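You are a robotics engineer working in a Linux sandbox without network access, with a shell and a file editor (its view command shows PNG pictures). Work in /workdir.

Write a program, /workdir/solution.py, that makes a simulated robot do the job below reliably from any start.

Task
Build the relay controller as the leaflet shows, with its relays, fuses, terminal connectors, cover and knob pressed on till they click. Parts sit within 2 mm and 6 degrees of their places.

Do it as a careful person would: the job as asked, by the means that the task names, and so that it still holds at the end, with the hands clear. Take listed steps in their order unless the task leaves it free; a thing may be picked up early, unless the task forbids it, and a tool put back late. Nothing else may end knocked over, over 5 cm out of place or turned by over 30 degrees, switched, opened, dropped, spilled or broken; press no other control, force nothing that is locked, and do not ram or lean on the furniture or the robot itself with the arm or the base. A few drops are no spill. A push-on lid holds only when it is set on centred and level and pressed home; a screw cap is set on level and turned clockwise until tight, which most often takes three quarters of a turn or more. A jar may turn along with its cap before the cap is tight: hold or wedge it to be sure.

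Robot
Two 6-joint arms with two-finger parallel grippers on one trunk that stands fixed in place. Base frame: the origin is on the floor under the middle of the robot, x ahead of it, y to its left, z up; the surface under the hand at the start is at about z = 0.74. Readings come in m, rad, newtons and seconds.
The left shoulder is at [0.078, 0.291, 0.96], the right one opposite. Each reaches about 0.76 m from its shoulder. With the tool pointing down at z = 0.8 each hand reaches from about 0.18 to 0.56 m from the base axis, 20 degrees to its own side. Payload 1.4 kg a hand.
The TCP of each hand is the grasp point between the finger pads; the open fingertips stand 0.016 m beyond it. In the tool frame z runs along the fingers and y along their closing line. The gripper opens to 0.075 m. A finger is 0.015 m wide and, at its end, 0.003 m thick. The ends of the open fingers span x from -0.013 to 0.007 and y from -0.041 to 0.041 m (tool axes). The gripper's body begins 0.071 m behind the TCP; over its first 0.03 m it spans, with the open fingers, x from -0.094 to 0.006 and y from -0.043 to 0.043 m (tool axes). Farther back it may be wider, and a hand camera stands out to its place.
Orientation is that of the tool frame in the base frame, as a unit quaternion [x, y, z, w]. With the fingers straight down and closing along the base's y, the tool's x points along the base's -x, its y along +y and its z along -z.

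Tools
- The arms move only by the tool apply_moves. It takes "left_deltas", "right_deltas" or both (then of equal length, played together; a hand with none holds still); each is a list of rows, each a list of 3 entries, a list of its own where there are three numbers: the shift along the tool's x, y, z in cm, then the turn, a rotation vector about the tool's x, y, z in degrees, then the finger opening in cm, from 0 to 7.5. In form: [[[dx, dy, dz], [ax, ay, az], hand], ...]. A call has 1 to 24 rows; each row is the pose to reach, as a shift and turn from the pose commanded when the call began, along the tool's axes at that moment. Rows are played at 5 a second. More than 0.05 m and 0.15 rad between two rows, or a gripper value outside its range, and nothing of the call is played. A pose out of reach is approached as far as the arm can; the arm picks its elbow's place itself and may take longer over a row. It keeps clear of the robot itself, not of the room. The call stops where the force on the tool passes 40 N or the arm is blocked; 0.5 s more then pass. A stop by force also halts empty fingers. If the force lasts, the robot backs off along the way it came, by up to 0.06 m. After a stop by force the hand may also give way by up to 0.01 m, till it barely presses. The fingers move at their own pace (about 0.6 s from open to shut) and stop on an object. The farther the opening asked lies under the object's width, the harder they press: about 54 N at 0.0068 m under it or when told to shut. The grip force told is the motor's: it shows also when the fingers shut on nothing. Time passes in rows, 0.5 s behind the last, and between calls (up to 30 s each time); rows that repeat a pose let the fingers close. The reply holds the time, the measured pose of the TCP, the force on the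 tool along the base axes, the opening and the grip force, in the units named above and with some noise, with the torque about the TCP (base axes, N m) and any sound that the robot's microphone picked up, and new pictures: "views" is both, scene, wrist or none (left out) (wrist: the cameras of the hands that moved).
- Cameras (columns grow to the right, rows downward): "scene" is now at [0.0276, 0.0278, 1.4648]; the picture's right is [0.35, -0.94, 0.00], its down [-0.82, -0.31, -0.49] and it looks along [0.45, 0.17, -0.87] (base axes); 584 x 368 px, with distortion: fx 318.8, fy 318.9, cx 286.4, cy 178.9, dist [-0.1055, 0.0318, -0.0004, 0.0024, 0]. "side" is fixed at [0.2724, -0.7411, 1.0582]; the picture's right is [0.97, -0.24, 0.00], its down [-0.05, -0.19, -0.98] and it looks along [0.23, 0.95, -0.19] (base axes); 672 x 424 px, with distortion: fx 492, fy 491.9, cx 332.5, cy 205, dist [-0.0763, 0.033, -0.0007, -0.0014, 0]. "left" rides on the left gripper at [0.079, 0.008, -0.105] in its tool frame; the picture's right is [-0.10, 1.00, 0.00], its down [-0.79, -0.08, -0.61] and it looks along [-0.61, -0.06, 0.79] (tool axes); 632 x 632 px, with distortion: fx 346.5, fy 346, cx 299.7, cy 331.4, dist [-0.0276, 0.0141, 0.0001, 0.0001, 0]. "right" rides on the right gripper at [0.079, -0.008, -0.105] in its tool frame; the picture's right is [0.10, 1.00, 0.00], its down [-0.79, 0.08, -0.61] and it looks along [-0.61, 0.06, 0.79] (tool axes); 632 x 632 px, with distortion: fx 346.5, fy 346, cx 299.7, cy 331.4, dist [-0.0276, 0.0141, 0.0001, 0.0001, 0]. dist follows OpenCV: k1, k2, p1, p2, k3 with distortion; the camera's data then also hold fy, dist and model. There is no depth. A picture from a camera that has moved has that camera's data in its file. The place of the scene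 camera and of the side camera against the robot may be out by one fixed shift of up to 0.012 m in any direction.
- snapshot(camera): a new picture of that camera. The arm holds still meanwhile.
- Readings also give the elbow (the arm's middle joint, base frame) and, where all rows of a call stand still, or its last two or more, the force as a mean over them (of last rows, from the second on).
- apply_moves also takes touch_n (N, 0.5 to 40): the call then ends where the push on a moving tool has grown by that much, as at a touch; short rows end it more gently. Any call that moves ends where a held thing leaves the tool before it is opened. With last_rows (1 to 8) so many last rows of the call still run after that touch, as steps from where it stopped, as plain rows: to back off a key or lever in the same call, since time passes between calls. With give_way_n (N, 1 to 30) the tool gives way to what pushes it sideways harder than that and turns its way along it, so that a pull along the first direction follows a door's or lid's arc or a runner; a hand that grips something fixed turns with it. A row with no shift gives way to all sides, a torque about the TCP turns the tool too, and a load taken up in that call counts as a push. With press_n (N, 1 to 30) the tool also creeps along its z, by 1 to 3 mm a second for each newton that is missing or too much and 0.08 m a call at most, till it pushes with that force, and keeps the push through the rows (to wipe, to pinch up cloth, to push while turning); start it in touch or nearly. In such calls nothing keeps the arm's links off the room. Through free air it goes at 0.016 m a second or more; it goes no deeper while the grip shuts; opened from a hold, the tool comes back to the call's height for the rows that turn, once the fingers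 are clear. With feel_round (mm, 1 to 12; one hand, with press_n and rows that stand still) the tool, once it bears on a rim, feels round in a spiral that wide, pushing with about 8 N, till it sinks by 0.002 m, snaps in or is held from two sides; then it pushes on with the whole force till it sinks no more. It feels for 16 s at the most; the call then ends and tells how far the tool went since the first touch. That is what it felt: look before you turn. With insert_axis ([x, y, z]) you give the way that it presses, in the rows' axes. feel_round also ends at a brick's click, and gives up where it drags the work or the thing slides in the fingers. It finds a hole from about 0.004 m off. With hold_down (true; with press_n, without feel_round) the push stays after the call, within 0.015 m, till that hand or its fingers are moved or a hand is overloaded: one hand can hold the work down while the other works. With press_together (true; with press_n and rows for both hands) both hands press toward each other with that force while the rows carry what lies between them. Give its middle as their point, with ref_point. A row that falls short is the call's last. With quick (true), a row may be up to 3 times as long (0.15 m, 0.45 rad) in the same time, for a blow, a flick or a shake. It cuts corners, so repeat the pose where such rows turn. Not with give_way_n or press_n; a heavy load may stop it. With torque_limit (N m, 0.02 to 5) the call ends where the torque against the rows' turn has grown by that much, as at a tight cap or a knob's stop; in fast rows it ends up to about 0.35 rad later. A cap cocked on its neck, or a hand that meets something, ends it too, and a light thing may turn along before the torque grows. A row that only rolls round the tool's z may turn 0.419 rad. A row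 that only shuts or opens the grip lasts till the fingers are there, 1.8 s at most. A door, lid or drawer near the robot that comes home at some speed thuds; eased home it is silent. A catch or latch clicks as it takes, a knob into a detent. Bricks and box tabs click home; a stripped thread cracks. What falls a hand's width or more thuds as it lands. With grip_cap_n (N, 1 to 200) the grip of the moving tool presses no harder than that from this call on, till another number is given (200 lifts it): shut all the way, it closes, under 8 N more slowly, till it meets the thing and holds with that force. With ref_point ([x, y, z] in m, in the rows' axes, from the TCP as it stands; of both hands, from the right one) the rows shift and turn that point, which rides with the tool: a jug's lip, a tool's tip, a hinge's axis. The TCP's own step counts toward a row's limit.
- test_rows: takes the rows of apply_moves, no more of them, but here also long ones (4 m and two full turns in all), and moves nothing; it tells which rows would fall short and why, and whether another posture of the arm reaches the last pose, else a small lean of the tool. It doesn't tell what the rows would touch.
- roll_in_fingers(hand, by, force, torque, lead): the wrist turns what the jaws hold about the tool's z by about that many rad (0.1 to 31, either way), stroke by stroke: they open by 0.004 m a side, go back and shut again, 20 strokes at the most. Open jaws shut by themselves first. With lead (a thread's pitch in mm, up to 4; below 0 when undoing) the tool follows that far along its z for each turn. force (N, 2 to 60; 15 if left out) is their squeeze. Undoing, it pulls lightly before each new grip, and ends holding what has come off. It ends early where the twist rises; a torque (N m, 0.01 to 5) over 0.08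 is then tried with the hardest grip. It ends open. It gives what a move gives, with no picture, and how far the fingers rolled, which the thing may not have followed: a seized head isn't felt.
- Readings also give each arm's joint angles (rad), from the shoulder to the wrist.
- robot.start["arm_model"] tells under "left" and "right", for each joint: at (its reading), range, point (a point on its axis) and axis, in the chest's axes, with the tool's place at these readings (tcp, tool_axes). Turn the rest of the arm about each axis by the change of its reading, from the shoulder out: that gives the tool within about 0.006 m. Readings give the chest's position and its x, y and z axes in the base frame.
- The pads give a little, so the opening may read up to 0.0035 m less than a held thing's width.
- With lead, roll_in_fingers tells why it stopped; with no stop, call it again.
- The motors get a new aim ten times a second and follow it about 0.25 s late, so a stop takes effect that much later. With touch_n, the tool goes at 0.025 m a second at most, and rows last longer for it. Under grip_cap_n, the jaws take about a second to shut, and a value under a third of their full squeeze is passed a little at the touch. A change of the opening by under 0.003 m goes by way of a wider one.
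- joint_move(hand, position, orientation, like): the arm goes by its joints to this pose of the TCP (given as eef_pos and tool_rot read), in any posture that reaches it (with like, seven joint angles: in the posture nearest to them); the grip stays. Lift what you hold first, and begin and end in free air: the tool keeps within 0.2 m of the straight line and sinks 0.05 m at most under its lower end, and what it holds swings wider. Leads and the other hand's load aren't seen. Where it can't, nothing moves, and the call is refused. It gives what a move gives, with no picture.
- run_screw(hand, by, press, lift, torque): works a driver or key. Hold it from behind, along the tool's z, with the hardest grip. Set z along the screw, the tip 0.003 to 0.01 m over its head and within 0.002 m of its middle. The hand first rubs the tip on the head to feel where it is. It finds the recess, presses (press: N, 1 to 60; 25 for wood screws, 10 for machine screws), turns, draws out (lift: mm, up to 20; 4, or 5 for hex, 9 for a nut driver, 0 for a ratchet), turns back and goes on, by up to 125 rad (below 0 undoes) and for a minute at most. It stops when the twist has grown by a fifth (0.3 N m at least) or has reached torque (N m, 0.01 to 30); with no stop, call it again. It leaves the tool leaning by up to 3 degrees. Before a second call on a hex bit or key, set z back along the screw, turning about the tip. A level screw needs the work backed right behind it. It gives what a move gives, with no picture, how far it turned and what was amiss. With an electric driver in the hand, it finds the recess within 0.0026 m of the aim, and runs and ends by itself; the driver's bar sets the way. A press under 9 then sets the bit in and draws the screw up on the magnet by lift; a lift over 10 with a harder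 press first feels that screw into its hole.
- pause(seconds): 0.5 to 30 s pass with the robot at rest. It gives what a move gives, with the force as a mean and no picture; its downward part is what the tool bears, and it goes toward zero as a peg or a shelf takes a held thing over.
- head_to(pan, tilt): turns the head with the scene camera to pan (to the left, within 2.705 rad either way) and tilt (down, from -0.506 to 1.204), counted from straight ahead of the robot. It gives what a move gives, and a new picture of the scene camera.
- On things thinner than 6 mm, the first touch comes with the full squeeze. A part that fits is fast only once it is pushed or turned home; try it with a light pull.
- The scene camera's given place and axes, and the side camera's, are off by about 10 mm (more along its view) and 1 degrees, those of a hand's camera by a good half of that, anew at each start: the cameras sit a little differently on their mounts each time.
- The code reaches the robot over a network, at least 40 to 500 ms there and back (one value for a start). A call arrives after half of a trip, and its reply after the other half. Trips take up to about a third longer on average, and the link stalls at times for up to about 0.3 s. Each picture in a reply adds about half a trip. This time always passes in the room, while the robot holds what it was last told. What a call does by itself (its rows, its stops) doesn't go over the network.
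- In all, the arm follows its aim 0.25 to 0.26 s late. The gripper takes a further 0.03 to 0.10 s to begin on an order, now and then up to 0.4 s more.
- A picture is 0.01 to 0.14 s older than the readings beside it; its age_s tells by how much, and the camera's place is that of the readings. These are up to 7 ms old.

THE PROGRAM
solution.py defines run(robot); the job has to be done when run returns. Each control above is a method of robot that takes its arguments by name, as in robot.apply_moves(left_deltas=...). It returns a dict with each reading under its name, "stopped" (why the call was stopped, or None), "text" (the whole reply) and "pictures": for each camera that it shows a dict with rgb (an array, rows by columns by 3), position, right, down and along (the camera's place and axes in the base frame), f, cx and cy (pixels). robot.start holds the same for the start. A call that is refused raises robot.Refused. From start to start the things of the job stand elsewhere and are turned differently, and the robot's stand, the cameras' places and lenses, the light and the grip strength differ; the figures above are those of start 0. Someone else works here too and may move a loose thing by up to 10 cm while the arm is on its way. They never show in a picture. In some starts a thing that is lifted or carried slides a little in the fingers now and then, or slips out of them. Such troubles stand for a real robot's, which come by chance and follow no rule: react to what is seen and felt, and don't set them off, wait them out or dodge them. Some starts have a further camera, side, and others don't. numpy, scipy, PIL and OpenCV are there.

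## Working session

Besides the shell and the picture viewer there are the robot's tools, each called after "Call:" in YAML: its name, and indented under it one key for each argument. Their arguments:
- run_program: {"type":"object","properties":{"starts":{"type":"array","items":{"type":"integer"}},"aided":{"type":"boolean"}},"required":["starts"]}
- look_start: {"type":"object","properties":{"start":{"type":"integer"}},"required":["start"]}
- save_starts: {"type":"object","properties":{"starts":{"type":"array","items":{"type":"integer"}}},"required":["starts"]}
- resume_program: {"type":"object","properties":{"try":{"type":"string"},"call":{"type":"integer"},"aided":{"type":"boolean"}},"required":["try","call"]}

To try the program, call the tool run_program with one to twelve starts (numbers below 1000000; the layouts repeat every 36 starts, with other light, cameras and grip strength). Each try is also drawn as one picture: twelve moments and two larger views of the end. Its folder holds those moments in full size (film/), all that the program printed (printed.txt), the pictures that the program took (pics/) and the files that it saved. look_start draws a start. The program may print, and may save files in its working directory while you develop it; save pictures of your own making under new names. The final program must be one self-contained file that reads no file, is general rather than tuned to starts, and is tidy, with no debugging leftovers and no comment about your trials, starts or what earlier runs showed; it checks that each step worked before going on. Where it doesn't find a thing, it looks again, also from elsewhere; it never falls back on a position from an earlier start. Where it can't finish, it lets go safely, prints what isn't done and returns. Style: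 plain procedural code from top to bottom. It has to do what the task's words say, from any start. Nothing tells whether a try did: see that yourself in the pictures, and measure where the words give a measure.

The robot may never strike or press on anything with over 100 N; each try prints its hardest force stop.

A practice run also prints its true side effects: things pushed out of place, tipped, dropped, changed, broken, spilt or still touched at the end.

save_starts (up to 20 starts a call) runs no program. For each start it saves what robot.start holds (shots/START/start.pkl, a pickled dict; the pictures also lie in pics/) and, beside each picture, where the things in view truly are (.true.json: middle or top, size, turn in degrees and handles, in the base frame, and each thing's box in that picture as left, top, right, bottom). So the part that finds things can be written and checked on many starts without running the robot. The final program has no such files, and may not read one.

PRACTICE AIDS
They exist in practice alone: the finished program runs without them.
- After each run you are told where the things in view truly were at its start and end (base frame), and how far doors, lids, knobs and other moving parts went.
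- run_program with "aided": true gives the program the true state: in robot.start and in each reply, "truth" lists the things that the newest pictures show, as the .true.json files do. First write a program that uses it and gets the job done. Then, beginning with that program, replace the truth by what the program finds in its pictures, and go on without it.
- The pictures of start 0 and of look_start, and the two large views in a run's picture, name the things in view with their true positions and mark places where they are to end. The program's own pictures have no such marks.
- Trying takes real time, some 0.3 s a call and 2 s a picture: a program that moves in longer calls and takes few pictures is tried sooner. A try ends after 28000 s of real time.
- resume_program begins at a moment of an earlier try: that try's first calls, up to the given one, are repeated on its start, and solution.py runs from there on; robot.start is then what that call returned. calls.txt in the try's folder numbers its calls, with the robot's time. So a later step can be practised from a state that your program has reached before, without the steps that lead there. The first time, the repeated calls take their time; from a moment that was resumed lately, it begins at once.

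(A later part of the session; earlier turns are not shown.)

Call:
run_program:
  starts: [270,272,274,275,276,277,278,280,281,282,283,284]
  aided: true

```text
start 270: the program ran to its end; ended at 1881 s after 1043 calls; force stops 0; side effects: none; picture: runs/045_start270/film.png
truly, at the start (base frame, m): grey controller housing middle [0.372, 0.255, 0.751], turned 85.0 degrees; green controller board middle [0.361, 0.501, 0.768], turned -49.0 degrees; blue plug-in relay middle [0.508, 0.261, 0.756], turned -27.0 degrees; blue plug-in relay middle [0.479, -0.217, 0.756], turned 114.0 degrees; blue plug-in relay middle [0.385, 0.098, 0.756], turned 131.0 degrees; blue plug-in relay middle [0.553, 0.037, 0.756], turned -172.0 degrees; yellow blade fuse middle [0.299, 0.106, 0.744], turned -50.0 degrees; red blade fuse middle [0.389, -0.201, 0.744], turned 179.0 degrees; green terminal connector middle [0.481, 0.217, 0.752], turned -160.0 degrees; green terminal connector middle [0.31, 0.047, 0.752], turned 164.0 degrees; green terminal connector middle [0.594, 0.052, 0.752], turned -51.0 degrees; orange terminal connector middle [0.555, -0.072, 0.747], turned 57.0 degrees; grey terminal connector middle [0.321, -0.21, 0.752], turned -102.0 degrees; grey controller cover middle [0.549, 0.425, 0.758], turned 55.0 degrees; black knob middle [0.575, 0.122, 0.748], turned 107.0 degrees; white parts tray middle [0.43, -0.05, 0.746], turned -90.0 degrees
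truly, at the end (base frame, m): grey controller housing middle [0.4, 0.334, 0.751], turned -94.0 degrees; green controller board middle [0.4, 0.334, 0.777], turned -94.0 degrees; blue plug-in relay middle [0.403, 0.379, 0.768], turned -94.0 degrees; blue plug-in relay middle [0.4, 0.337, 0.768], turned -94.0 degrees; blue plug-in relay middle [0.404, 0.4, 0.768], turned -94.0 degrees; blue plug-in relay middle [0.402, 0.358, 0.768], turned -94.0 degrees; yellow blade fuse middle [0.399, 0.314, 0.766], turned 86.0 degrees; red blade fuse middle [0.397, 0.297, 0.766], turned 86.0 degrees; green terminal connector middle [0.359, 0.337, 0.764], turned -94.0 degrees; green terminal connector middle [0.362, 0.383, 0.764], turned -93.0 degrees; green terminal connector middle [0.356, 0.291, 0.764], turned -93.0 degrees; orange terminal connector middle [0.444, 0.377, 0.764], turned -94.0 degrees; grey terminal connector middle [0.439, 0.302, 0.764], turned -94.0 degrees; grey controller cover middle [0.4, 0.334, 0.775], turned -94.0 degrees; black knob middle [0.396, 0.271, 0.802], turned -64.0 degrees
fitted: board
fitted: relay
fitted: relay
fitted: relay
fitted: relay
fitted: yellow fuse
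fitted: red fuse
fitted: green connector
fitted: green connector
fitted: green connector
fitted: grey connector
fitted: orange connector
fitted: cover
fitted: knob
calls 1043 clock 1881.1 cpu 91

start 272: the program ran to its end; ended at 1316 s after 739 calls; force stops 0; side effects: none; picture: runs/045_start272/film.png
truly, at the start (base frame, m): grey controller housing middle [0.607, 0.329, 0.751], turned 124.0 degrees; green controller board middle [0.397, 0.441, 0.768], turned -111.0 degrees; blue plug-in relay middle [0.683, -0.051, 0.756], turned -59.0 degrees; blue plug-in relay middle [0.44, 0.164, 0.756], turned -109.0 degrees; blue plug-in relay middle [0.564, 0.182, 0.756], turned 113.0 degrees; blue plug-in relay middle [0.369, 0.014, 0.756], turned 135.0 degrees; yellow blade fuse middle [0.476, -0.265, 0.744], turned -161.0 degrees; red blade fuse middle [0.335, -0.037, 0.744], turned 41.0 degrees; green terminal connector middle [0.392, 0.23, 0.752], turned -169.0 degrees; green terminal connector middle [0.465, 0.29, 0.752], turned -74.0 degrees; green terminal connector middle [0.33, 0.217, 0.752], turned -38.0 degrees; orange terminal connector middle [0.643, 0.035, 0.752], turned 171.0 degrees; grey terminal connector middle [0.473, 0.094, 0.752], turned 137.0 degrees; grey controller cover middle [0.709, 0.525, 0.758], turned -171.0 degrees; black knob middle [0.387, 0.188, 0.748], turned 114.0 degrees; white parts tray middle [0.48, -0.05, 0.746], turned -90.0 degrees
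truly, at the end (base frame, m): grey controller housing middle [0.388, 0.442, 0.751], turned 113.0 degrees; green controller board middle [0.388, 0.442, 0.777], turned 113.0 degrees; blue plug-in relay middle [0.389, 0.439, 0.768], turned 113.0 degrees; blue plug-in relay middle [0.414, 0.382, 0.768], turned 113.0 degrees; blue plug-in relay middle [0.398, 0.42, 0.768], turned 113.0 degrees; blue plug-in relay middle [0.406, 0.401, 0.768], turned 113.0 degrees; yellow blade fuse middle [0.38, 0.46, 0.766], turned -67.0 degrees; red blade fuse middle [0.373, 0.476, 0.767], turned -67.0 degrees; green terminal connector middle [0.426, 0.458, 0.764], turned 113.0 degrees; green terminal connector middle [0.407, 0.501, 0.764], turned 113.0 degrees; green terminal connector middle [0.444, 0.416, 0.764], turned 114.0 degrees; orange terminal connector middle [0.369, 0.384, 0.764], turned 113.0 degrees; grey terminal connector middle [0.338, 0.453, 0.764], turned 113.0 degrees; grey controller cover middle [0.388, 0.442, 0.775], turned 113.0 degrees; black knob middle [0.363, 0.5, 0.802], turned -138.0 degrees
fitted: board
fitted: relay
fitted: relay
fitted: relay
fitted: relay
fitted: yellow fuse
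fitted: red fuse
fitted: green connector
fitted: green connector
fitted: green connector
fitted: grey connector
fitted: orange connector
fitted: cover
fitted: knob
calls 739 clock 1315.8 cpu 61

start 274: the program ran to its end; ended at 1580 s after 781 calls; force stops 0; side effects: none; picture: runs/045_start274/film.png
truly, at the start (base frame, m): grey controller housing middle [0.468, 0.167, 0.751], turned -45.0 degrees; green controller board middle [0.336, 0.439, 0.768], turned 168.0 degrees; blue plug-in relay middle [0.291, 0.25, 0.756], turned 153.0 degrees; blue plug-in relay middle [0.28, -0.114, 0.756], turned -165.0 degrees; blue plug-in relay middle [0.27, 0.11, 0.756], turned 76.0 degrees; blue plug-in relay middle [0.625, 0.151, 0.756], turned 27.0 degrees; yellow blade fuse middle [0.591, -0.04, 0.744], turned -8.0 degrees; red blade fuse middle [0.313, -0.006, 0.744], turned -36.0 degrees; green terminal connector middle [0.308, 0.162, 0.752], turned 47.0 degrees; green terminal connector middle [0.313, -0.241, 0.752], turned -66.0 degrees; green terminal connector middle [0.656, -0.086, 0.752], turned 153.0 degrees; orange terminal connector middle [0.335, 0.112, 0.752], turned 145.0 degrees; grey terminal connector middle [0.469, -0.247, 0.752], turned 89.0 degrees; grey controller cover middle [0.539, 0.406, 0.758], turned -146.0 degrees; black knob middle [0.657, 0.268, 0.748], turned -149.0 degrees; white parts tray middle [0.421, -0.095, 0.746], turned -90.0 degrees
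truly, at the end (base frame, m): grey controller housing middle [0.455, 0.226, 0.751], turned -102.0 degrees; green controller board middle [0.455, 0.226, 0.777], turned -102.0 degrees; blue plug-in relay middle [0.469, 0.291, 0.768], turned -102.0 degrees; blue plug-in relay middle [0.46, 0.249, 0.768], turned -102.0 degrees; blue plug-in relay middle [0.464, 0.27, 0.768], turned -102.0 degrees; blue plug-in relay middle [0.456, 0.229, 0.768], turned -102.0 degrees; yellow blade fuse middle [0.451, 0.207, 0.766], turned 78.0 degrees; red blade fuse middle [0.448, 0.19, 0.766], turned 78.0 degrees; green terminal connector middle [0.424, 0.28, 0.764], turned -102.0 degrees; green terminal connector middle [0.415, 0.234, 0.764], turned -102.0 degrees; green terminal connector middle [0.406, 0.189, 0.764], turned -101.0 degrees; orange terminal connector middle [0.505, 0.263, 0.764], turned -101.0 degrees; grey terminal connector middle [0.489, 0.188, 0.764], turned -102.0 degrees; grey controller cover middle [0.455, 0.226, 0.775], turned -102.0 degrees; black knob middle [0.442, 0.164, 0.802], turned 33.0 degrees
fitted: board
fitted: relay
fitted: relay
fitted: relay
fitted: relay
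fitted: yellow fuse
fitted: red fuse
fitted: green connector
fitted: green connector
fitted: green connector
fitted: grey connector
fitted: orange connector
fitted: cover
fitted: knob
calls 781 clock 1579.7 cpu 70

start 275: the program ran to its end; ended at 1636 s after 833 calls; force stops 0; side effects: none; picture: runs/045_start275/film.png
truly, at the start (base frame, m): grey controller housing middle [0.479, 0.168, 0.751], turned -85.0 degrees; green controller board middle [0.394, 0.389, 0.768], turned 151.0 degrees; blue plug-in relay middle [0.308, -0.229, 0.756], turned 63.0 degrees; blue plug-in relay middle [0.278, 0.075, 0.756], turned 75.0 degrees; blue plug-in relay middle [0.305, -0.146, 0.747], turned 7.0 degrees; blue plug-in relay middle [0.55, -0.014, 0.756], turned -176.0 degrees; yellow blade fuse middle [0.476, 0.004, 0.744], turned 49.0 degrees; red blade fuse middle [0.622, -0.191, 0.744], turned -107.0 degrees; green terminal connector middle [0.287, -0.084, 0.752], turned 108.0 degrees; green terminal connector middle [0.277, -0.029, 0.752], turned 31.0 degrees; green terminal connector middle [0.448, -0.3, 0.752], turned -102.0 degrees; orange terminal connector middle [0.349, -0.296, 0.752], turned 16.0 degrees; grey terminal connector middle [0.383, 0.026, 0.752], turned 176.0 degrees; grey controller cover middle [0.555, 0.496, 0.758], turned 105.0 degrees; black knob middle [0.379, 0.159, 0.748], turned 68.0 degrees; white parts tray middle [0.43, -0.15, 0.746], turned -90.0 degrees
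truly, at the end (base frame, m): grey controller housing middle [0.38, 0.566, 0.751], turned 131.0 degrees; green controller board middle [0.38, 0.566, 0.777], turned 131.0 degrees; blue plug-in relay middle [0.382, 0.564, 0.768], turned 130.0 degrees; blue plug-in relay middle [0.423, 0.516, 0.768], turned 131.0 degrees; blue plug-in relay middle [0.409, 0.532, 0.768], turned 130.0 degrees; blue plug-in relay middle [0.396, 0.548, 0.768], turned 131.0 degrees; yellow blade fuse middle [0.367, 0.581, 0.766], turned -49.0 degrees; red blade fuse middle [0.356, 0.594, 0.766], turned -49.0 degrees; green terminal connector middle [0.411, 0.593, 0.764], turned 131.0 degrees; green terminal connector middle [0.441, 0.558, 0.764], turned 131.0 degrees; green terminal connector middle [0.381, 0.628, 0.764], turned 130.0 degrees; orange terminal connector middle [0.379, 0.504, 0.764], turned 131.0 degrees; grey terminal connector middle [0.329, 0.562, 0.764], turned 131.0 degrees; grey controller cover middle [0.38, 0.566, 0.775], turned 131.0 degrees; black knob middle [0.339, 0.614, 0.802], turned 164.0 degrees
fitted: board
fitted: relay
fitted: relay
fitted: relay
fitted: relay
fitted: yellow fuse
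fitted: red fuse
fitted: green connector
fitted: green connector
fitted: green connector
fitted: grey connector
fitted: orange connector
fitted: cover
fitted: knob
calls 833 clock 1636.3 cpu 69

start 276: the program ran to its end; ended at 1425 s after 742 calls; force stops 0; side effects: none; picture: runs/045_start276/film.png
truly, at the start (base frame, m): grey controller housing middle [0.318, 0.168, 0.751], turned 3.0 degrees; green controller board middle [0.322, 0.513, 0.768], turned -93.0 degrees; blue plug-in relay middle [0.36, 0.064, 0.756], turned -28.0 degrees; blue plug-in relay middle [0.418, 0.075, 0.756], turned -72.0 degrees; blue plug-in relay middle [0.251, -0.013, 0.756], turned 126.0 degrees; blue plug-in relay middle [0.609, -0.032, 0.756], turned 130.0 degrees; yellow blade fuse middle [0.541, -0.26, 0.744], turned 22.0 degrees; red blade fuse middle [0.48, 0.041, 0.744], turned -96.0 degrees; green terminal connector middle [0.5, 0.103, 0.752], turned -106.0 degrees; green terminal connector middle [0.22, -0.269, 0.752], turned -159.0 degrees; green terminal connector middle [0.409, -0.294, 0.752], turned 49.0 degrees; orange terminal connector middle [0.532, -0.098, 0.752], turned 151.0 degrees; grey terminal connector middle [0.335, -0.323, 0.752], turned -79.0 degrees; grey controller cover middle [0.546, 0.308, 0.758], turned 99.0 degrees; black knob middle [0.371, 0.004, 0.748], turned -88.0 degrees; white parts tray middle [0.38, -0.15, 0.746], turned -90.0 degrees
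truly, at the end (base frame, m): grey controller housing middle [0.425, 0.316, 0.751], turned -88.0 degrees; green controller board middle [0.425, 0.316, 0.777], turned -89.0 degrees; blue plug-in relay middle [0.424, 0.361, 0.768], turned -89.0 degrees; blue plug-in relay middle [0.424, 0.34, 0.768], turned -89.0 degrees; blue plug-in relay middle [0.423, 0.382, 0.768], turned -88.0 degrees; blue plug-in relay middle [0.425, 0.319, 0.768], turned -88.0 degrees; yellow blade fuse middle [0.425, 0.296, 0.766], turned 91.0 degrees; red blade fuse middle [0.426, 0.279, 0.767], turned 91.0 degrees; green terminal connector middle [0.383, 0.361, 0.764], turned -89.0 degrees; green terminal connector middle [0.384, 0.315, 0.764], turned -89.0 degrees; green terminal connector middle [0.385, 0.269, 0.764], turned -89.0 degrees; orange terminal connector middle [0.464, 0.363, 0.764], turned -88.0 degrees; grey terminal connector middle [0.466, 0.287, 0.764], turned -88.0 degrees; grey controller cover middle [0.425, 0.316, 0.775], turned -88.0 degrees; black knob middle [0.426, 0.253, 0.802], turned 125.0 degrees
fitted: board
fitted: relay
fitted: relay
fitted: relay
fitted: relay
fitted: yellow fuse
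fitted: red fuse
fitted: green connector
fitted: green connector
fitted: green connector
fitted: grey connector
fitted: orange connector
fitted: cover
fitted: knob
calls 742 clock 1425.0 cpu 65

start 277: the program ran to its end; ended at 1494 s after 769 calls; force stops 0; side effects: none; picture: runs/045_start277/film.png
truly, at the start (base frame, m): grey controller housing middle [0.529, 0.105, 0.751], turned 168.0 degrees; green controller board middle [0.356, 0.333, 0.768], turned 4.0 degrees; blue plug-in relay middle [0.578, 0.208, 0.756], turned 103.0 degrees; blue plug-in relay middle [0.576, -0.027, 0.756], turned -79.0 degrees; blue plug-in relay middle [0.402, 0.218, 0.756], turned 106.0 degrees; blue plug-in relay middle [0.554, -0.08, 0.756], turned -35.0 degrees; yellow blade fuse middle [0.379, 0.154, 0.744], turned 103.0 degrees; red blade fuse middle [0.672, -0.206, 0.744], turned -84.0 degrees; green terminal connector middle [0.27, -0.116, 0.752], turned 136.0 degrees; green terminal connector middle [0.322, 0.153, 0.752], turned -13.0 degrees; green terminal connector middle [0.271, 0.11, 0.752], turned 154.0 degrees; orange terminal connector middle [0.553, -0.253, 0.752], turned 180.0 degrees; grey terminal connector middle [0.3, -0.162, 0.752], turned -22.0 degrees; grey controller cover middle [0.54, 0.489, 0.758], turned -16.0 degrees; black knob middle [0.599, 0.323, 0.748], turned 131.0 degrees; white parts tray middle [0.43, -0.1, 0.746], turned -90.0 degrees
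truly, at the end (base frame, m): grey controller housing middle [0.374, 0.598, 0.751], turned 134.0 degrees; green controller board middle [0.374, 0.598, 0.777], turned 134.0 degrees; blue plug-in relay middle [0.405, 0.566, 0.768], turned 134.0 degrees; blue plug-in relay middle [0.39, 0.581, 0.768], turned 134.0 degrees; blue plug-in relay middle [0.42, 0.551, 0.768], turned 134.0 degrees; blue plug-in relay middle [0.376, 0.596, 0.768], turned 134.0 degrees; yellow blade fuse middle [0.36, 0.612, 0.766], turned -46.0 degrees; red blade fuse middle [0.348, 0.625, 0.766], turned -46.0 degrees; green terminal connector middle [0.371, 0.66, 0.764], turned 134.0 degrees; green terminal connector middle [0.403, 0.627, 0.764], turned 135.0 degrees; green terminal connector middle [0.435, 0.594, 0.764], turned 133.0 degrees; orange terminal connector middle [0.377, 0.536, 0.764], turned 135.0 degrees; grey terminal connector middle [0.323, 0.591, 0.764], turned 134.0 degrees; grey controller cover middle [0.374, 0.598, 0.775], turned 134.0 degrees; black knob middle [0.33, 0.643, 0.802], turned 43.0 degrees
fitted: board
fitted: relay
fitted: relay
fitted: relay
fitted: relay
fitted: yellow fuse
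fitted: red fuse
fitted: green connector
fitted: green connector
fitted: green connector
fitted: grey connector
fitted: orange connector
fitted: cover
fitted: knob
calls 769 clock 1494.2 cpu 64

start 278: the program ran to its end; ended at 1590 s after 833 calls; force stops 0; side effects: none; picture: runs/045_start278/film.png
truly, at the start (base frame, m): grey controller housing middle [0.489, 0.131, 0.751], turned -88.0 degrees; green controller board middle [0.298, 0.49, 0.768], turned 85.0 degrees; blue plug-in relay middle [0.423, -0.263, 0.756], turned -82.0 degrees; blue plug-in relay middle [0.585, 0.175, 0.756], turned 142.0 degrees; blue plug-in relay middle [0.665, -0.208, 0.756], turned -25.0 degrees; blue plug-in relay middle [0.28, -0.084, 0.756], turned 94.0 degrees; yellow blade fuse middle [0.294, 0.173, 0.744], turned 136.0 degrees; red blade fuse middle [0.279, -0.015, 0.744], turned -98.0 degrees; green terminal connector middle [0.337, 0.104, 0.752], turned -96.0 degrees; green terminal connector middle [0.362, 0.033, 0.752], turned 86.0 degrees; green terminal connector middle [0.561, 0.009, 0.752], turned 75.0 degrees; orange terminal connector middle [0.596, 0.033, 0.752], turned 69.0 degrees; grey terminal connector middle [0.385, 0.105, 0.752], turned -103.0 degrees; grey controller cover middle [0.514, 0.347, 0.758], turned -78.0 degrees; black knob middle [0.429, 0.441, 0.748], turned -27.0 degrees; white parts tray middle [0.43, -0.1, 0.746], turned -90.0 degrees
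truly, at the end (base frame, m): grey controller housing middle [0.411, 0.236, 0.751], turned 93.0 degrees; green controller board middle [0.41, 0.235, 0.777], turned 93.0 degrees; blue plug-in relay middle [0.411, 0.211, 0.768], turned 93.0 degrees; blue plug-in relay middle [0.412, 0.191, 0.768], turned 92.0 degrees; blue plug-in relay middle [0.41, 0.232, 0.768], turned 92.0 degrees; blue plug-in relay middle [0.413, 0.17, 0.768], turned 93.0 degrees; yellow blade fuse middle [0.409, 0.255, 0.766], turned -87.0 degrees; red blade fuse middle [0.409, 0.272, 0.766], turned -87.0 degrees; green terminal connector middle [0.453, 0.191, 0.764], turned 93.0 degrees; green terminal connector middle [0.451, 0.237, 0.764], turned 93.0 degrees; green terminal connector middle [0.449, 0.283, 0.764], turned 93.0 degrees; orange terminal connector middle [0.372, 0.188, 0.764], turned 93.0 degrees; grey terminal connector middle [0.368, 0.264, 0.764], turned 92.0 degrees; grey controller cover middle [0.411, 0.236, 0.775], turned 93.0 degrees; black knob middle [0.407, 0.298, 0.802], turned 22.0 degrees
fitted: board
fitted: relay
fitted: relay
fitted: relay
fitted: relay
fitted: yellow fuse
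fitted: red fuse
fitted: green connector
fitted: green connector
fitted: green connector
fitted: grey connector
fitted: orange connector
fitted: cover
fitted: knob
calls 833 clock 1589.5 cpu 73

start 280: the program ran to its end; ended at 2161 s after 971 calls; force stops 0; side effects: none; picture: runs/045_start280/film.png
truly, at the start (base frame, m): grey controller housing middle [0.422, 0.27, 0.751], turned -175.0 degrees; green controller board middle [0.307, 0.62, 0.768], turned -90.0 degrees; blue plug-in relay middle [0.548, -0.031, 0.756], turned 113.0 degrees; blue plug-in relay middle [0.424, -0.194, 0.747], turned -114.0 degrees; blue plug-in relay middle [0.624, -0.033, 0.756], turned -141.0 degrees; blue plug-in relay middle [0.307, -0.216, 0.756], turned 9.0 degrees; yellow blade fuse middle [0.56, 0.174, 0.744], turned -92.0 degrees; red blade fuse middle [0.561, -0.115, 0.744], turned -98.0 degrees; green terminal connector middle [0.242, -0.14, 0.752], turned 90.0 degrees; green terminal connector middle [0.589, 0.11, 0.752], turned -116.0 degrees; green terminal connector middle [0.582, -0.194, 0.752], turned 59.0 degrees; orange terminal connector middle [0.46, -0.24, 0.752], turned -106.0 degrees; grey terminal connector middle [0.601, 0.233, 0.752], turned -29.0 degrees; grey controller cover middle [0.496, 0.48, 0.758], turned 89.0 degrees; black knob middle [0.248, 0.339, 0.748], turned 112.0 degrees; white parts tray middle [0.38, -0.05, 0.746], turned -90.0 degrees
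truly, at the end (base frame, m): grey controller housing middle [0.435, 0.271, 0.751], turned -96.0 degrees; green controller board middle [0.435, 0.271, 0.777], turned -96.0 degrees; blue plug-in relay middle [0.44, 0.315, 0.768], turned -96.0 degrees; blue plug-in relay middle [0.438, 0.295, 0.768], turned -96.0 degrees; blue plug-in relay middle [0.436, 0.274, 0.768], turned -97.0 degrees; blue plug-in relay middle [0.443, 0.336, 0.768], turned -96.0 degrees; yellow blade fuse middle [0.433, 0.251, 0.766], turned 84.0 degrees; red blade fuse middle [0.432, 0.234, 0.766], turned 84.0 degrees; green terminal connector middle [0.4, 0.321, 0.764], turned -97.0 degrees; green terminal connector middle [0.395, 0.275, 0.764], turned -97.0 degrees; green terminal connector middle [0.39, 0.23, 0.764], turned -96.0 degrees; orange terminal connector middle [0.481, 0.312, 0.764], turned -96.0 degrees; grey terminal connector middle [0.473, 0.236, 0.764], turned -96.0 degrees; grey controller cover middle [0.435, 0.271, 0.775], turned -96.0 degrees; black knob middle [0.429, 0.208, 0.802], turned 1.0 degrees
fitted: board
fitted: relay
fitted: relay
fitted: relay
fitted: relay
fitted: yellow fuse
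fitted: red fuse
fitted: green connector
fitted: green connector
fitted: green connector
fitted: grey connector
fitted: orange connector
fitted: cover
fitted: knob
calls 971 clock 2160.8 cpu 87

start 281: the program ran to its end; ended at 1595 s after 865 calls; force stops 0; side effects: none; picture: runs/045_start281/film.png
truly, at the start (base frame, m): grey controller housing middle [0.441, 0.105, 0.751], turned -98.0 degrees; green controller board middle [0.356, 0.436, 0.768], turned -114.0 degrees; blue plug-in relay middle [0.541, 0.091, 0.756], turned -71.0 degrees; blue plug-in relay middle [0.583, 0.01, 0.756], turned -66.0 degrees; blue plug-in relay middle [0.288, -0.216, 0.756], turned 25.0 degrees; blue plug-in relay middle [0.273, -0.271, 0.756], turned -94.0 degrees; yellow blade fuse middle [0.443, -0.098, 0.761], turned 180.0 degrees; red blade fuse middle [0.541, -0.052, 0.744], turned -142.0 degrees; green terminal connector middle [0.335, 0.166, 0.752], turned 138.0 degrees; green terminal connector middle [0.294, -0.065, 0.752], turned 71.0 degrees; green terminal connector middle [0.536, 0.027, 0.752], turned -161.0 degrees; orange terminal connector middle [0.263, -0.105, 0.752], turned -164.0 degrees; grey terminal connector middle [0.611, -0.306, 0.752], turned 173.0 degrees; grey controller cover middle [0.492, 0.367, 0.758], turned -93.0 degrees; black knob middle [0.594, 0.356, 0.748], turned -36.0 degrees; white parts tray middle [0.43, -0.2, 0.746], turned -90.0 degrees
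truly, at the end (base frame, m): grey controller housing middle [0.385, 0.068, 0.751], turned 54.0 degrees; green controller board middle [0.384, 0.068, 0.777], turned 54.0 degrees; blue plug-in relay middle [0.346, 0.015, 0.768], turned 54.0 degrees; blue plug-in relay middle [0.37, 0.048, 0.768], turned 54.0 degrees; blue plug-in relay middle [0.358, 0.031, 0.768], turned 54.0 degrees; blue plug-in relay middle [0.383, 0.065, 0.768], turned 53.0 degrees; yellow blade fuse middle [0.396, 0.084, 0.766], turned 54.0 degrees; red blade fuse middle [0.407, 0.097, 0.766], turned -126.0 degrees; green terminal connector middle [0.39, 0.006, 0.764], turned 54.0 degrees; green terminal connector middle [0.418, 0.043, 0.764], turned 54.0 degrees; green terminal connector middle [0.445, 0.081, 0.764], turned 54.0 degrees; orange terminal connector middle [0.324, 0.055, 0.764], turned 54.0 degrees; grey terminal connector middle [0.369, 0.116, 0.764], turned 54.0 degrees; grey controller cover middle [0.385, 0.068, 0.775], turned 54.0 degrees; black knob middle [0.422, 0.119, 0.802], turned 4.0 degrees
fitted: board
fitted: relay
fitted: relay
fitted: relay
fitted: relay
fitted: yellow fuse
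fitted: red fuse
fitted: green connector
fitted: green connector
fitted: green connector
fitted: grey connector
fitted: orange connector
fitted: cover
fitted: knob
calls 865 clock 1595.3 cpu 72

start 282: the program ran to its end; ended at 1709 s after 727 calls; force stops 0; side effects: none; picture: runs/045_start282/film.png
truly, at the start (base frame, m): grey controller housing middle [0.349, 0.153, 0.751], turned -175.0 degrees; green controller board middle [0.32, 0.38, 0.768], turned 28.0 degrees; blue plug-in relay middle [0.477, 0.208, 0.756], turned -80.0 degrees; blue plug-in relay middle [0.368, 0.047, 0.756], turned -75.0 degrees; blue plug-in relay middle [0.258, -0.116, 0.756], turned -142.0 degrees; blue plug-in relay middle [0.26, -0.201, 0.756], turned 33.0 degrees; yellow blade fuse middle [0.487, 0.119, 0.744], turned 49.0 degrees; red blade fuse middle [0.251, 0.027, 0.744], turned 71.0 degrees; green terminal connector middle [0.325, 0.01, 0.752], turned -172.0 degrees; green terminal connector middle [0.523, -0.055, 0.752], turned -30.0 degrees; green terminal connector middle [0.439, -0.323, 0.752], turned -177.0 degrees; orange terminal connector middle [0.262, -0.318, 0.752], turned -155.0 degrees; grey terminal connector middle [0.485, 0.023, 0.752], turned 144.0 degrees; grey controller cover middle [0.499, 0.425, 0.758], turned 69.0 degrees; black knob middle [0.575, 0.057, 0.748], turned 10.0 degrees; white parts tray middle [0.38, -0.15, 0.746], turned -90.0 degrees
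truly, at the end (base frame, m): grey controller housing middle [0.316, 0.571, 0.751], turned 139.0 degrees; green controller board middle [0.316, 0.571, 0.777], turned 139.0 degrees; blue plug-in relay middle [0.35, 0.541, 0.768], turned 139.0 degrees; blue plug-in relay middle [0.366, 0.527, 0.768], turned 139.0 degrees; blue plug-in relay middle [0.334, 0.555, 0.768], turned 139.0 degrees; blue plug-in relay middle [0.318, 0.569, 0.768], turned 139.0 degrees; yellow blade fuse middle [0.3, 0.584, 0.766], turned -41.0 degrees; red blade fuse middle [0.288, 0.595, 0.766], turned -41.0 degrees; green terminal connector middle [0.377, 0.572, 0.764], turned 139.0 degrees; green terminal connector middle [0.342, 0.602, 0.764], turned 139.0 degrees; green terminal connector middle [0.308, 0.632, 0.764], turned 139.0 degrees; orange terminal connector middle [0.323, 0.51, 0.764], turned 139.0 degrees; grey terminal connector middle [0.266, 0.559, 0.764], turned 140.0 degrees; grey controller cover middle [0.316, 0.571, 0.775], turned 139.0 degrees; black knob middle [0.268, 0.612, 0.802], turned -167.0 degrees
fitted: board
fitted: relay
fitted: relay
fitted: relay
fitted: relay
fitted: yellow fuse
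fitted: red fuse
fitted: green connector
fitted: green connector
fitted: green connector
fitted: grey connector
fitted: orange connector
fitted: cover
fitted: knob
calls 727 clock 1708.6 cpu 67

start 283: the program ran to its end; ended at 1473 s after 801 calls; force stops 1, the hardest at 40 N; side effects: none; picture: runs/045_start283/film.png
truly, at the start (base frame, m): grey controller housing middle [0.412, 0.237, 0.751], turned -88.0 degrees; green controller board middle [0.27, 0.464, 0.768], turned -66.0 degrees; blue plug-in relay middle [0.525, 0.157, 0.756], turned 15.0 degrees; blue plug-in relay middle [0.303, 0.108, 0.756], turned 61.0 degrees; blue plug-in relay middle [0.504, -0.089, 0.756], turned -90.0 degrees; blue plug-in relay middle [0.545, 0.016, 0.756], turned 111.0 degrees; yellow blade fuse middle [0.286, 0.319, 0.744], turned 29.0 degrees; red blade fuse middle [0.473, -0.039, 0.749], turned 163.0 degrees; green terminal connector middle [0.298, 0.224, 0.752], turned -19.0 degrees; green terminal connector middle [0.222, -0.046, 0.752], turned -139.0 degrees; green terminal connector middle [0.223, 0.115, 0.752], turned 75.0 degrees; orange terminal connector middle [0.389, -0.174, 0.747], turned 100.0 degrees; grey terminal connector middle [0.495, 0.059, 0.752], turned -140.0 degrees; grey controller cover middle [0.522, 0.53, 0.758], turned -127.0 degrees; black knob middle [0.544, 0.327, 0.748], turned -93.0 degrees; white parts tray middle [0.368, -0.034, 0.746], turned -95.0 degrees
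truly, at the end (base frame, m): grey controller housing middle [0.41, 0.242, 0.751], turned 82.0 degrees; green controller board middle [0.41, 0.242, 0.777], turned 82.0 degrees; blue plug-in relay middle [0.403, 0.198, 0.768], turned 81.0 degrees; blue plug-in relay middle [0.4, 0.177, 0.768], turned 82.0 degrees; blue plug-in relay middle [0.406, 0.218, 0.768], turned 81.0 degrees; blue plug-in relay middle [0.409, 0.239, 0.774], turned 82.0 degrees; yellow blade fuse middle [0.413, 0.262, 0.766], turned -98.0 degrees; red blade fuse middle [0.415, 0.279, 0.766], turned -98.0 degrees; green terminal connector middle [0.45, 0.236, 0.764], turned 82.0 degrees; green terminal connector middle [0.457, 0.282, 0.764], turned 81.0 degrees; green terminal connector middle [0.444, 0.191, 0.764], turned 82.0 degrees; orange terminal connector middle [0.362, 0.203, 0.764], turned 81.0 degrees; grey terminal connector middle [0.373, 0.278, 0.764], turned 81.0 degrees; grey controller cover middle [0.41, 0.242, 0.775], turned 82.0 degrees; black knob middle [0.419, 0.305, 0.802], turned -57.0 degrees
fitted: board
fitted: relay
fitted: relay
fitted: relay
fitted: relay
fitted: yellow fuse
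fitted: red fuse
fitted: green connector
fitted: green connector
fitted: green connector
fitted: grey connector
fitted: orange connector
fitted: cover
fitted: knob
calls 801 clock 1472.8 cpu 74

start 284: the program ran to its end; ended at 1483 s after 769 calls; force stops 0; side effects: none; picture: runs/045_start284/film.png
truly, at the start (base frame, m): grey controller housing middle [0.475, 0.213, 0.751], turned 9.0 degrees; green controller board middle [0.356, 0.484, 0.768], turned 20.0 degrees; blue plug-in relay middle [0.556, 0.402, 0.756], turned 155.0 degrees; blue plug-in relay middle [0.575, -0.076, 0.756], turned 83.0 degrees; blue plug-in relay middle [0.572, -0.019, 0.756], turned -35.0 degrees; blue plug-in relay middle [0.366, -0.207, 0.756], turned -98.0 degrees; yellow blade fuse middle [0.298, -0.082, 0.744], turned 71.0 degrees; red blade fuse middle [0.559, -0.13, 0.744], turned -10.0 degrees; green terminal connector middle [0.403, 0.311, 0.752], turned 23.0 degrees; green terminal connector middle [0.323, 0.182, 0.752], turned 54.0 degrees; green terminal connector middle [0.282, -0.128, 0.752], turned -87.0 degrees; orange terminal connector middle [0.607, 0.218, 0.752], turned 3.0 degrees; grey terminal connector middle [0.289, 0.081, 0.752], turned 51.0 degrees; grey controller cover middle [0.603, 0.521, 0.758], turned -87.0 degrees; black knob middle [0.287, 0.323, 0.748], turned -49.0 degrees; white parts tray middle [0.43, -0.05, 0.746], turned -90.0 degrees
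truly, at the end (base frame, m): grey controller housing middle [0.457, 0.189, 0.751], turned 75.0 degrees; green controller board middle [0.458, 0.189, 0.777], turned 75.0 degrees; blue plug-in relay middle [0.44, 0.126, 0.768], turned 75.0 degrees; blue plug-in relay middle [0.457, 0.186, 0.768], turned 74.0 degrees; blue plug-in relay middle [0.451, 0.166, 0.768], turned 74.0 degrees; blue plug-in relay middle [0.446, 0.146, 0.768], turned 75.0 degrees; yellow blade fuse middle [0.463, 0.208, 0.766], turned -105.0 degrees; red blade fuse middle [0.467, 0.225, 0.766], turned -105.0 degrees; green terminal connector middle [0.497, 0.178, 0.764], turned 74.0 degrees; green terminal connector middle [0.485, 0.134, 0.764], turned 74.0 degrees; green terminal connector middle [0.509, 0.223, 0.764], turned 74.0 degrees; orange terminal connector middle [0.406, 0.156, 0.764], turned 75.0 degrees; grey terminal connector middle [0.426, 0.229, 0.764], turned 74.0 degrees; grey controller cover middle [0.457, 0.189, 0.775], turned 75.0 degrees; black knob middle [0.474, 0.25, 0.802], turned 15.0 degrees
fitted: board
fitted: relay
fitted: relay
fitted: relay
fitted: relay
fitted: yellow fuse
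fitted: red fuse
fitted: green connector
fitted: green connector
fitted: green connector
fitted: grey connector
fitted: orange connector
fitted: cover
fitted: knob
calls 769 clock 1483.0 cpu 65
```

```bash
cd /workdir; grep -n "mount\|stopped" runs/045_start283/log.txt | cut -c1-200 | head -30
```

```text
75:  67  141.5 mount board
123: 110  210.5 mount relay
166: 143  264.2 mount relay
221: 197  359.5 mount relay
234: 213  391.6     !! {'stopped': 'stopped in row 10 (left hand): the held thing left the tool; the commanded pose is now the measured one'} [-0.5 -0.8 -0.8]
301: 273  511.6 mount relay
361: 339  625.4 mount yellow fuse
427: 410  748.5 mount red fuse
497: 485  881.3 mount green connector
544: 535  970.4 mount green connector
581: 565 1022.5 mount green connector
595: 592 1078.1     !! {'stopped': 'stopped in row 1 (right hand): the force on the tool passed its limit at 40 N (the readings are from after the stop); the commanded pose is now the measured one'} [
634: 626 1143.1 mount grey connector
670: 656 1197.5 mount orange connector
734: 733 1353.2 mount cover
774: 769 1413.9 mount knob
```

```bash
cd /workdir; python tools/lg.py 045_start283 197 345 | sed -e 's/HEARD: SNAP \[[^]]*\]/SNAP/g' -e 's/,-\?0°//g' -e 's/ c0//g' | cut -c1-900; echo; sed -n 581,612p runs/045_start283/log.txt | cut -c1-260; awk '$1>=584 && $1<=600' runs/045_start283/moves.txt | cut -c1-110
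```

```text
 .79 lift=0.62
#197 360s mount relay: ig.57 ir.72 [l14 via 331,478,740 y60] TAK201 .53 SET210 STOPPED: STOPPED IN ROW 10 (LEFT HAND): THE HELD THING LEFT THE TOOL; THE COMMANDED POSE I ✗213 SET213 LOST LEFT -> NONE@214 ✗214 ✗216 ir.96 ir.27 [r29 via 295,130,740 y-60] TAK219 .76 SET227 .53 ir.91 [l29] TAK243 .83 APP251 .61 .77 .71 ENG257 .72(-0.6,-1.5,z6.0) .69(1.3,0.2,z3.6) PRE267 SNAP .70 lift=0.19
#273 512s mount relay: ir.63 [l29] TAK278 .66 APP286 .37 .72 .72 ENG291 .69(-3.2,0.3,z6.0) .66(-0.8,0.4,z2.0) PRE303 .67(-0.8,0.2,z2.0) .68 lift=1.19 PUSH_HOME LEFT@312 .84 .82 lift=0.69 PUSH_HOME LEFT@327 .85 .82 lift=0.91
#339 625s mount yellow fuse: iy.79 [l29 via 359,588,744 y-30 rest2] TAK342

 565 1022.5 mount green connector
 565 1022.5   locate green connector
 565 1022.5     inspect <green connector (219.9,-50.6,740.0 y0.0)> 0
 568 1028.2         fit view568 tray share 0.86 (361.3,-43.3,742.1 y84.8 t1.2) [-3.2  2.2  2.1  0.4  1.1 -0. ]
 568 1028.2       notice view568 -> [<tray (361.3,-43.3,740.0 y84.8)> <green connector (215.3,-56.8,740.0 y0.0)> <orange connector (381.9,-183.9,740.0 y0.0)>]  
 568 1028.2         identify view568 green connector share 0.81 (214.3,-56.4,740.6 y-139.2 t2.5) ['10.44', '10.10', '9.63']
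 568 1028.2     = True  
 568 1028.2   = <green connector (214.3,-55.7,740.0 y-139.2)>  
 568 1028.2   plan <green connector (214.3,-55.7,740.0 y-139.2)> -> [right w23 grip[ 40.6 -40.6  83.2]@[-0.  11.8 26.4] ->(271.0,334.0,740.0 y180.0) cost 0 goal None margins [ 6 10]]  
 568 1028.2   take <green connector (214.3,-55.7,740.0 y-139.2)>
 575 1049.4       refit view575 green connector share 0.68 (208.0,-49.1,740.8 y-139.1 t0.1) [ 0.4 -9.1  0.8 -0.   0.   0. ]
 579 1056.9   = True  
 579 1056.9   set_down right (271.0,334.0,740.0 y180.0) 10
 583 1065.0       refit view583 green connector share 0.74 (269.5,336.1,764.3 y178.2 t1.6) [ 0.1 -0.4 -0.1  0.6  0.3 -0. ]
 592 1078.1     !! {'stopped': 'stopped in row 1 (right hand): the force on the tool passed its limit at 40 N (the readings are from after the stop); the commanded pose is now the measured one'} [ 0.4 -0.2 -0.1]
 593 1080.6     let_go  -> <green connector (273.7,344.7,748.3 y179.8 t2.7)>  
 593 1080.6   = True  
 593 1080.6   locate green connector
 593 1080.6     inspect <green connector (271.0,334.0,740.0 y180.0)> 0
 599 1095.0         fit view599 unit share 0.72 (412.2,235.1,738.9 y80.0 t0.4) [ 1.2 -0.1 -1.1  0.1  0.4 -0.1]
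 599 1095.0       notice view599 -> [<housing (412.2,235.1,740.0 y80.0)> <yellow fuse (189.0,329.8,740.0 y0.0)> <green connector (271.0,334.0,740.0 y180.0)>]  
 599 1095.0         identify view599 yellow fuse share 0.04 (179.1,340.4,740.0 y-119.4 t0.1) ['8.44', '8.43', '8.16']
 599 1095.0         identify view599 green connector share 0.89 (272.3,338.3,738.3 y-179.5 t0.6) ['11.27', '11.11', '10.47']
 599 1095.0     = True  
 599 1095.0   = <green connector (272.1,338.3,740.0 y-179.5)>  
 599 1095.0   plan <green connector (272.1,338.3,740.0 y-179.5)> -> [left w23 grip[ 0.  0. 90.]@[-0.   0.7 29. ] ->(460.6,273.3,751.3 y80.0) cost 0 goal 0 margins [10 10]]  
 599 1095.0   take <green connector (272.1,338.3,740.0 y-179.5)>
 603 1105.3       refit view603 green connector share 0.76 (272.5,339.6,738.9 y-179.7 t0.1) [-0.4 -1.2 -1.1 -0.1  0.  -0.3]
 607 1112.8   = True  
 607 1112.8   insert left
 607 1112.8     approach 
 609 1117.5         refit view609 green connector share 0.74 (317.0,299.1,821.3 y80.3 t1.7) [ 0.1 -0.7  0.2 -1.1 -0.2 -0.2]
584 1067.8 right rows 10 F[-0.4  0.  -0.3] gap 22.1 pos [260.1 338.2 793.3] 
585 1070.0 right rows 7 F[-1.4 -1.7  1.5] gap 22.1 pos [262.5 340.2 790.4] 
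586 1071.3 right rows 4 F[-0.1  0.1  1.9] gap 22.1 pos [262.6 340.6 790.5] 
587 1072.7 right rows 4 F[-0.5 -1.   1.8] gap 22.1 pos [262.7 341.4 790.4] 
588 1074.0 right rows 4 F[-1.  -1.7  2.4] gap 22.1 pos [262.8 342.5 790.4] 
589 1075.4 right rows 4 F[-0.3 -1.4  2.6] gap 22.1 pos [263.4 343.7 790.4] 
590 1076.8 right rows 4 F[-0.3 -0.5  2.7] gap 22.1 pos [263.9 344.3 790.2] 
591 1078.1 right rows 4 F[-0.2 -1.6  3.9] gap 22.1 pos [264.1 345.6 790.1] 
592 1079.0 right rows 4 F[ 0.4 -0.2 -0.1] gap 36.2 pos [263.7 344.2 781.4] {'stopped': 'stopped in row 1 (righ
593 1080.6 right rows 5 F[ 1.3  3.5 -1.2] gap 36.2 pos [263.1 341.1 806. ] 
594 1082.0 right rows 4 F[-3.6 -6.9 -0.3] gap 36.2 pos [263.2 340.3 860.1] 
595 1087.3 right rows 24 F[ 0.8  0.4 -1.7] gap 74.9 pos [ 423.7 -435.3  947.7] 
596 1090.9 right rows 15 F[ 0.  -0.8  1. ] gap 74.9 pos [ 119.8 -556.8 1003.1] 
597 1091.8 right rows 2 F[ 0.6  0.9 -0.7] gap 74.9 pos [ 120.8 -564.1 1004.3] 
598 1095.0 left rows 13 F[-0.6 -0.4  0.4] gap 75.1 pos [279.7 338.6 841.4] 
600 1100.2 left rows 15 F[-1.7 -0.1  0.1] gap 40.9 pos [268.4 342.1 835.7] 
```

```bash
cd /workdir; export OMP_NUM_THREADS=1; sed -n 301,325p runs/045_start283/log.txt | cut -c1-250; python tools/ov.py r045_start283 276 282 288 311
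```

```text
 273  511.6 mount relay
 273  511.6   locate relay
 276  518.2       fit view276 tray share 0.90 (364.2,-37.6,740.9 y84.9 t0.2) [ 3.  -0.3  0.9 -0.2  0.1 -0.1]
 276  518.2       fit view276 cover share 0.82 (523.2,521.4,738.7 y-128.2 t1.4) [ 1.4  0.2 -1.3  1.3 -0.6 -0.3]
 276  518.2       fit view276 unit share 0.76 (416.5,236.7,739.1 y80.0 t1.2) [ 0.3  0.9 -0.9  1.2  0.2  0. ]
 276  518.2     notice view276 -> list13 | tray(364,-38), cover(523,521), leaflet(694,122), grey con?(491,50), red fuse?(471,-45), orange c?(383,-178), knob?(534,312), yellow f?(288,314), green co(219,107), green co?(220,-51), green co?(295,220), hou
 276  518.2     inspect <relay (267.8,512.9,740.0 y0.0)> 0
 278  521.0       notice view278 -> [<relay (269.2,515.6,740.0 y0.0)>]  
 278  521.0         identify view278 relay share 0.63 (268.3,515.9,734.1 y59.5 t1.5) ['10.40', '10.39', '10.28']
 278  521.0     = True  
 278  521.0   = <relay (268.0,515.5,740.0 y59.5)>  
 278  521.0   plan <relay (268.0,515.5,740.0 y59.5)> -> [left w29 grip[0. 0. 0.]@[-0.7  0.  38.8] ->(416.0,233.7,751.6 y80.0) cost 0 goal 0 margins [10  6]]  
 278  521.0   take <relay (268.0,515.5,740.0 y59.5)>
 282  529.0       refit view282 relay share 0.66 (267.8,515.5,732.6 y59.9 t0.2) [-0.1  0.1 -7.4  0.  -0.2  0.3]
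 286  536.6   = True  
 286  536.6   insert left
 286  536.6     approach 
 288  540.4         refit view288 relay share 0.37 (310.7,253.2,821.4 y79.2 t1.3) [ 0.9  0.1  0.8  0.1 -1.8 -0.4]
 288  540.4         refit view288 unit share 0.72 (417.1,235.1,739.4 y79.7 t0.5) [-1.4 -0.8 -0.6  0.2  0.5 -0.3]
 291  545.4         refit view291 unit share 0.72 (417.5,234.8,739.5 y79.8 t0.5) [-0.3 -0.5  0.1 -0.5 -0.1  0.1]
 291  545.4     = True  
 291  545.4     engage left
 291  545.4       hover 
 295  552.2       = (416.6,231.5,797.9 y-100.2 rest5 t0.4)  
 299  556.3         refit view299 unit share 0.69 (417.7,236.2,739.7 y80.1 t0.6) [ 1.5  0.1  0.1 -0.   0.   0.2]
```

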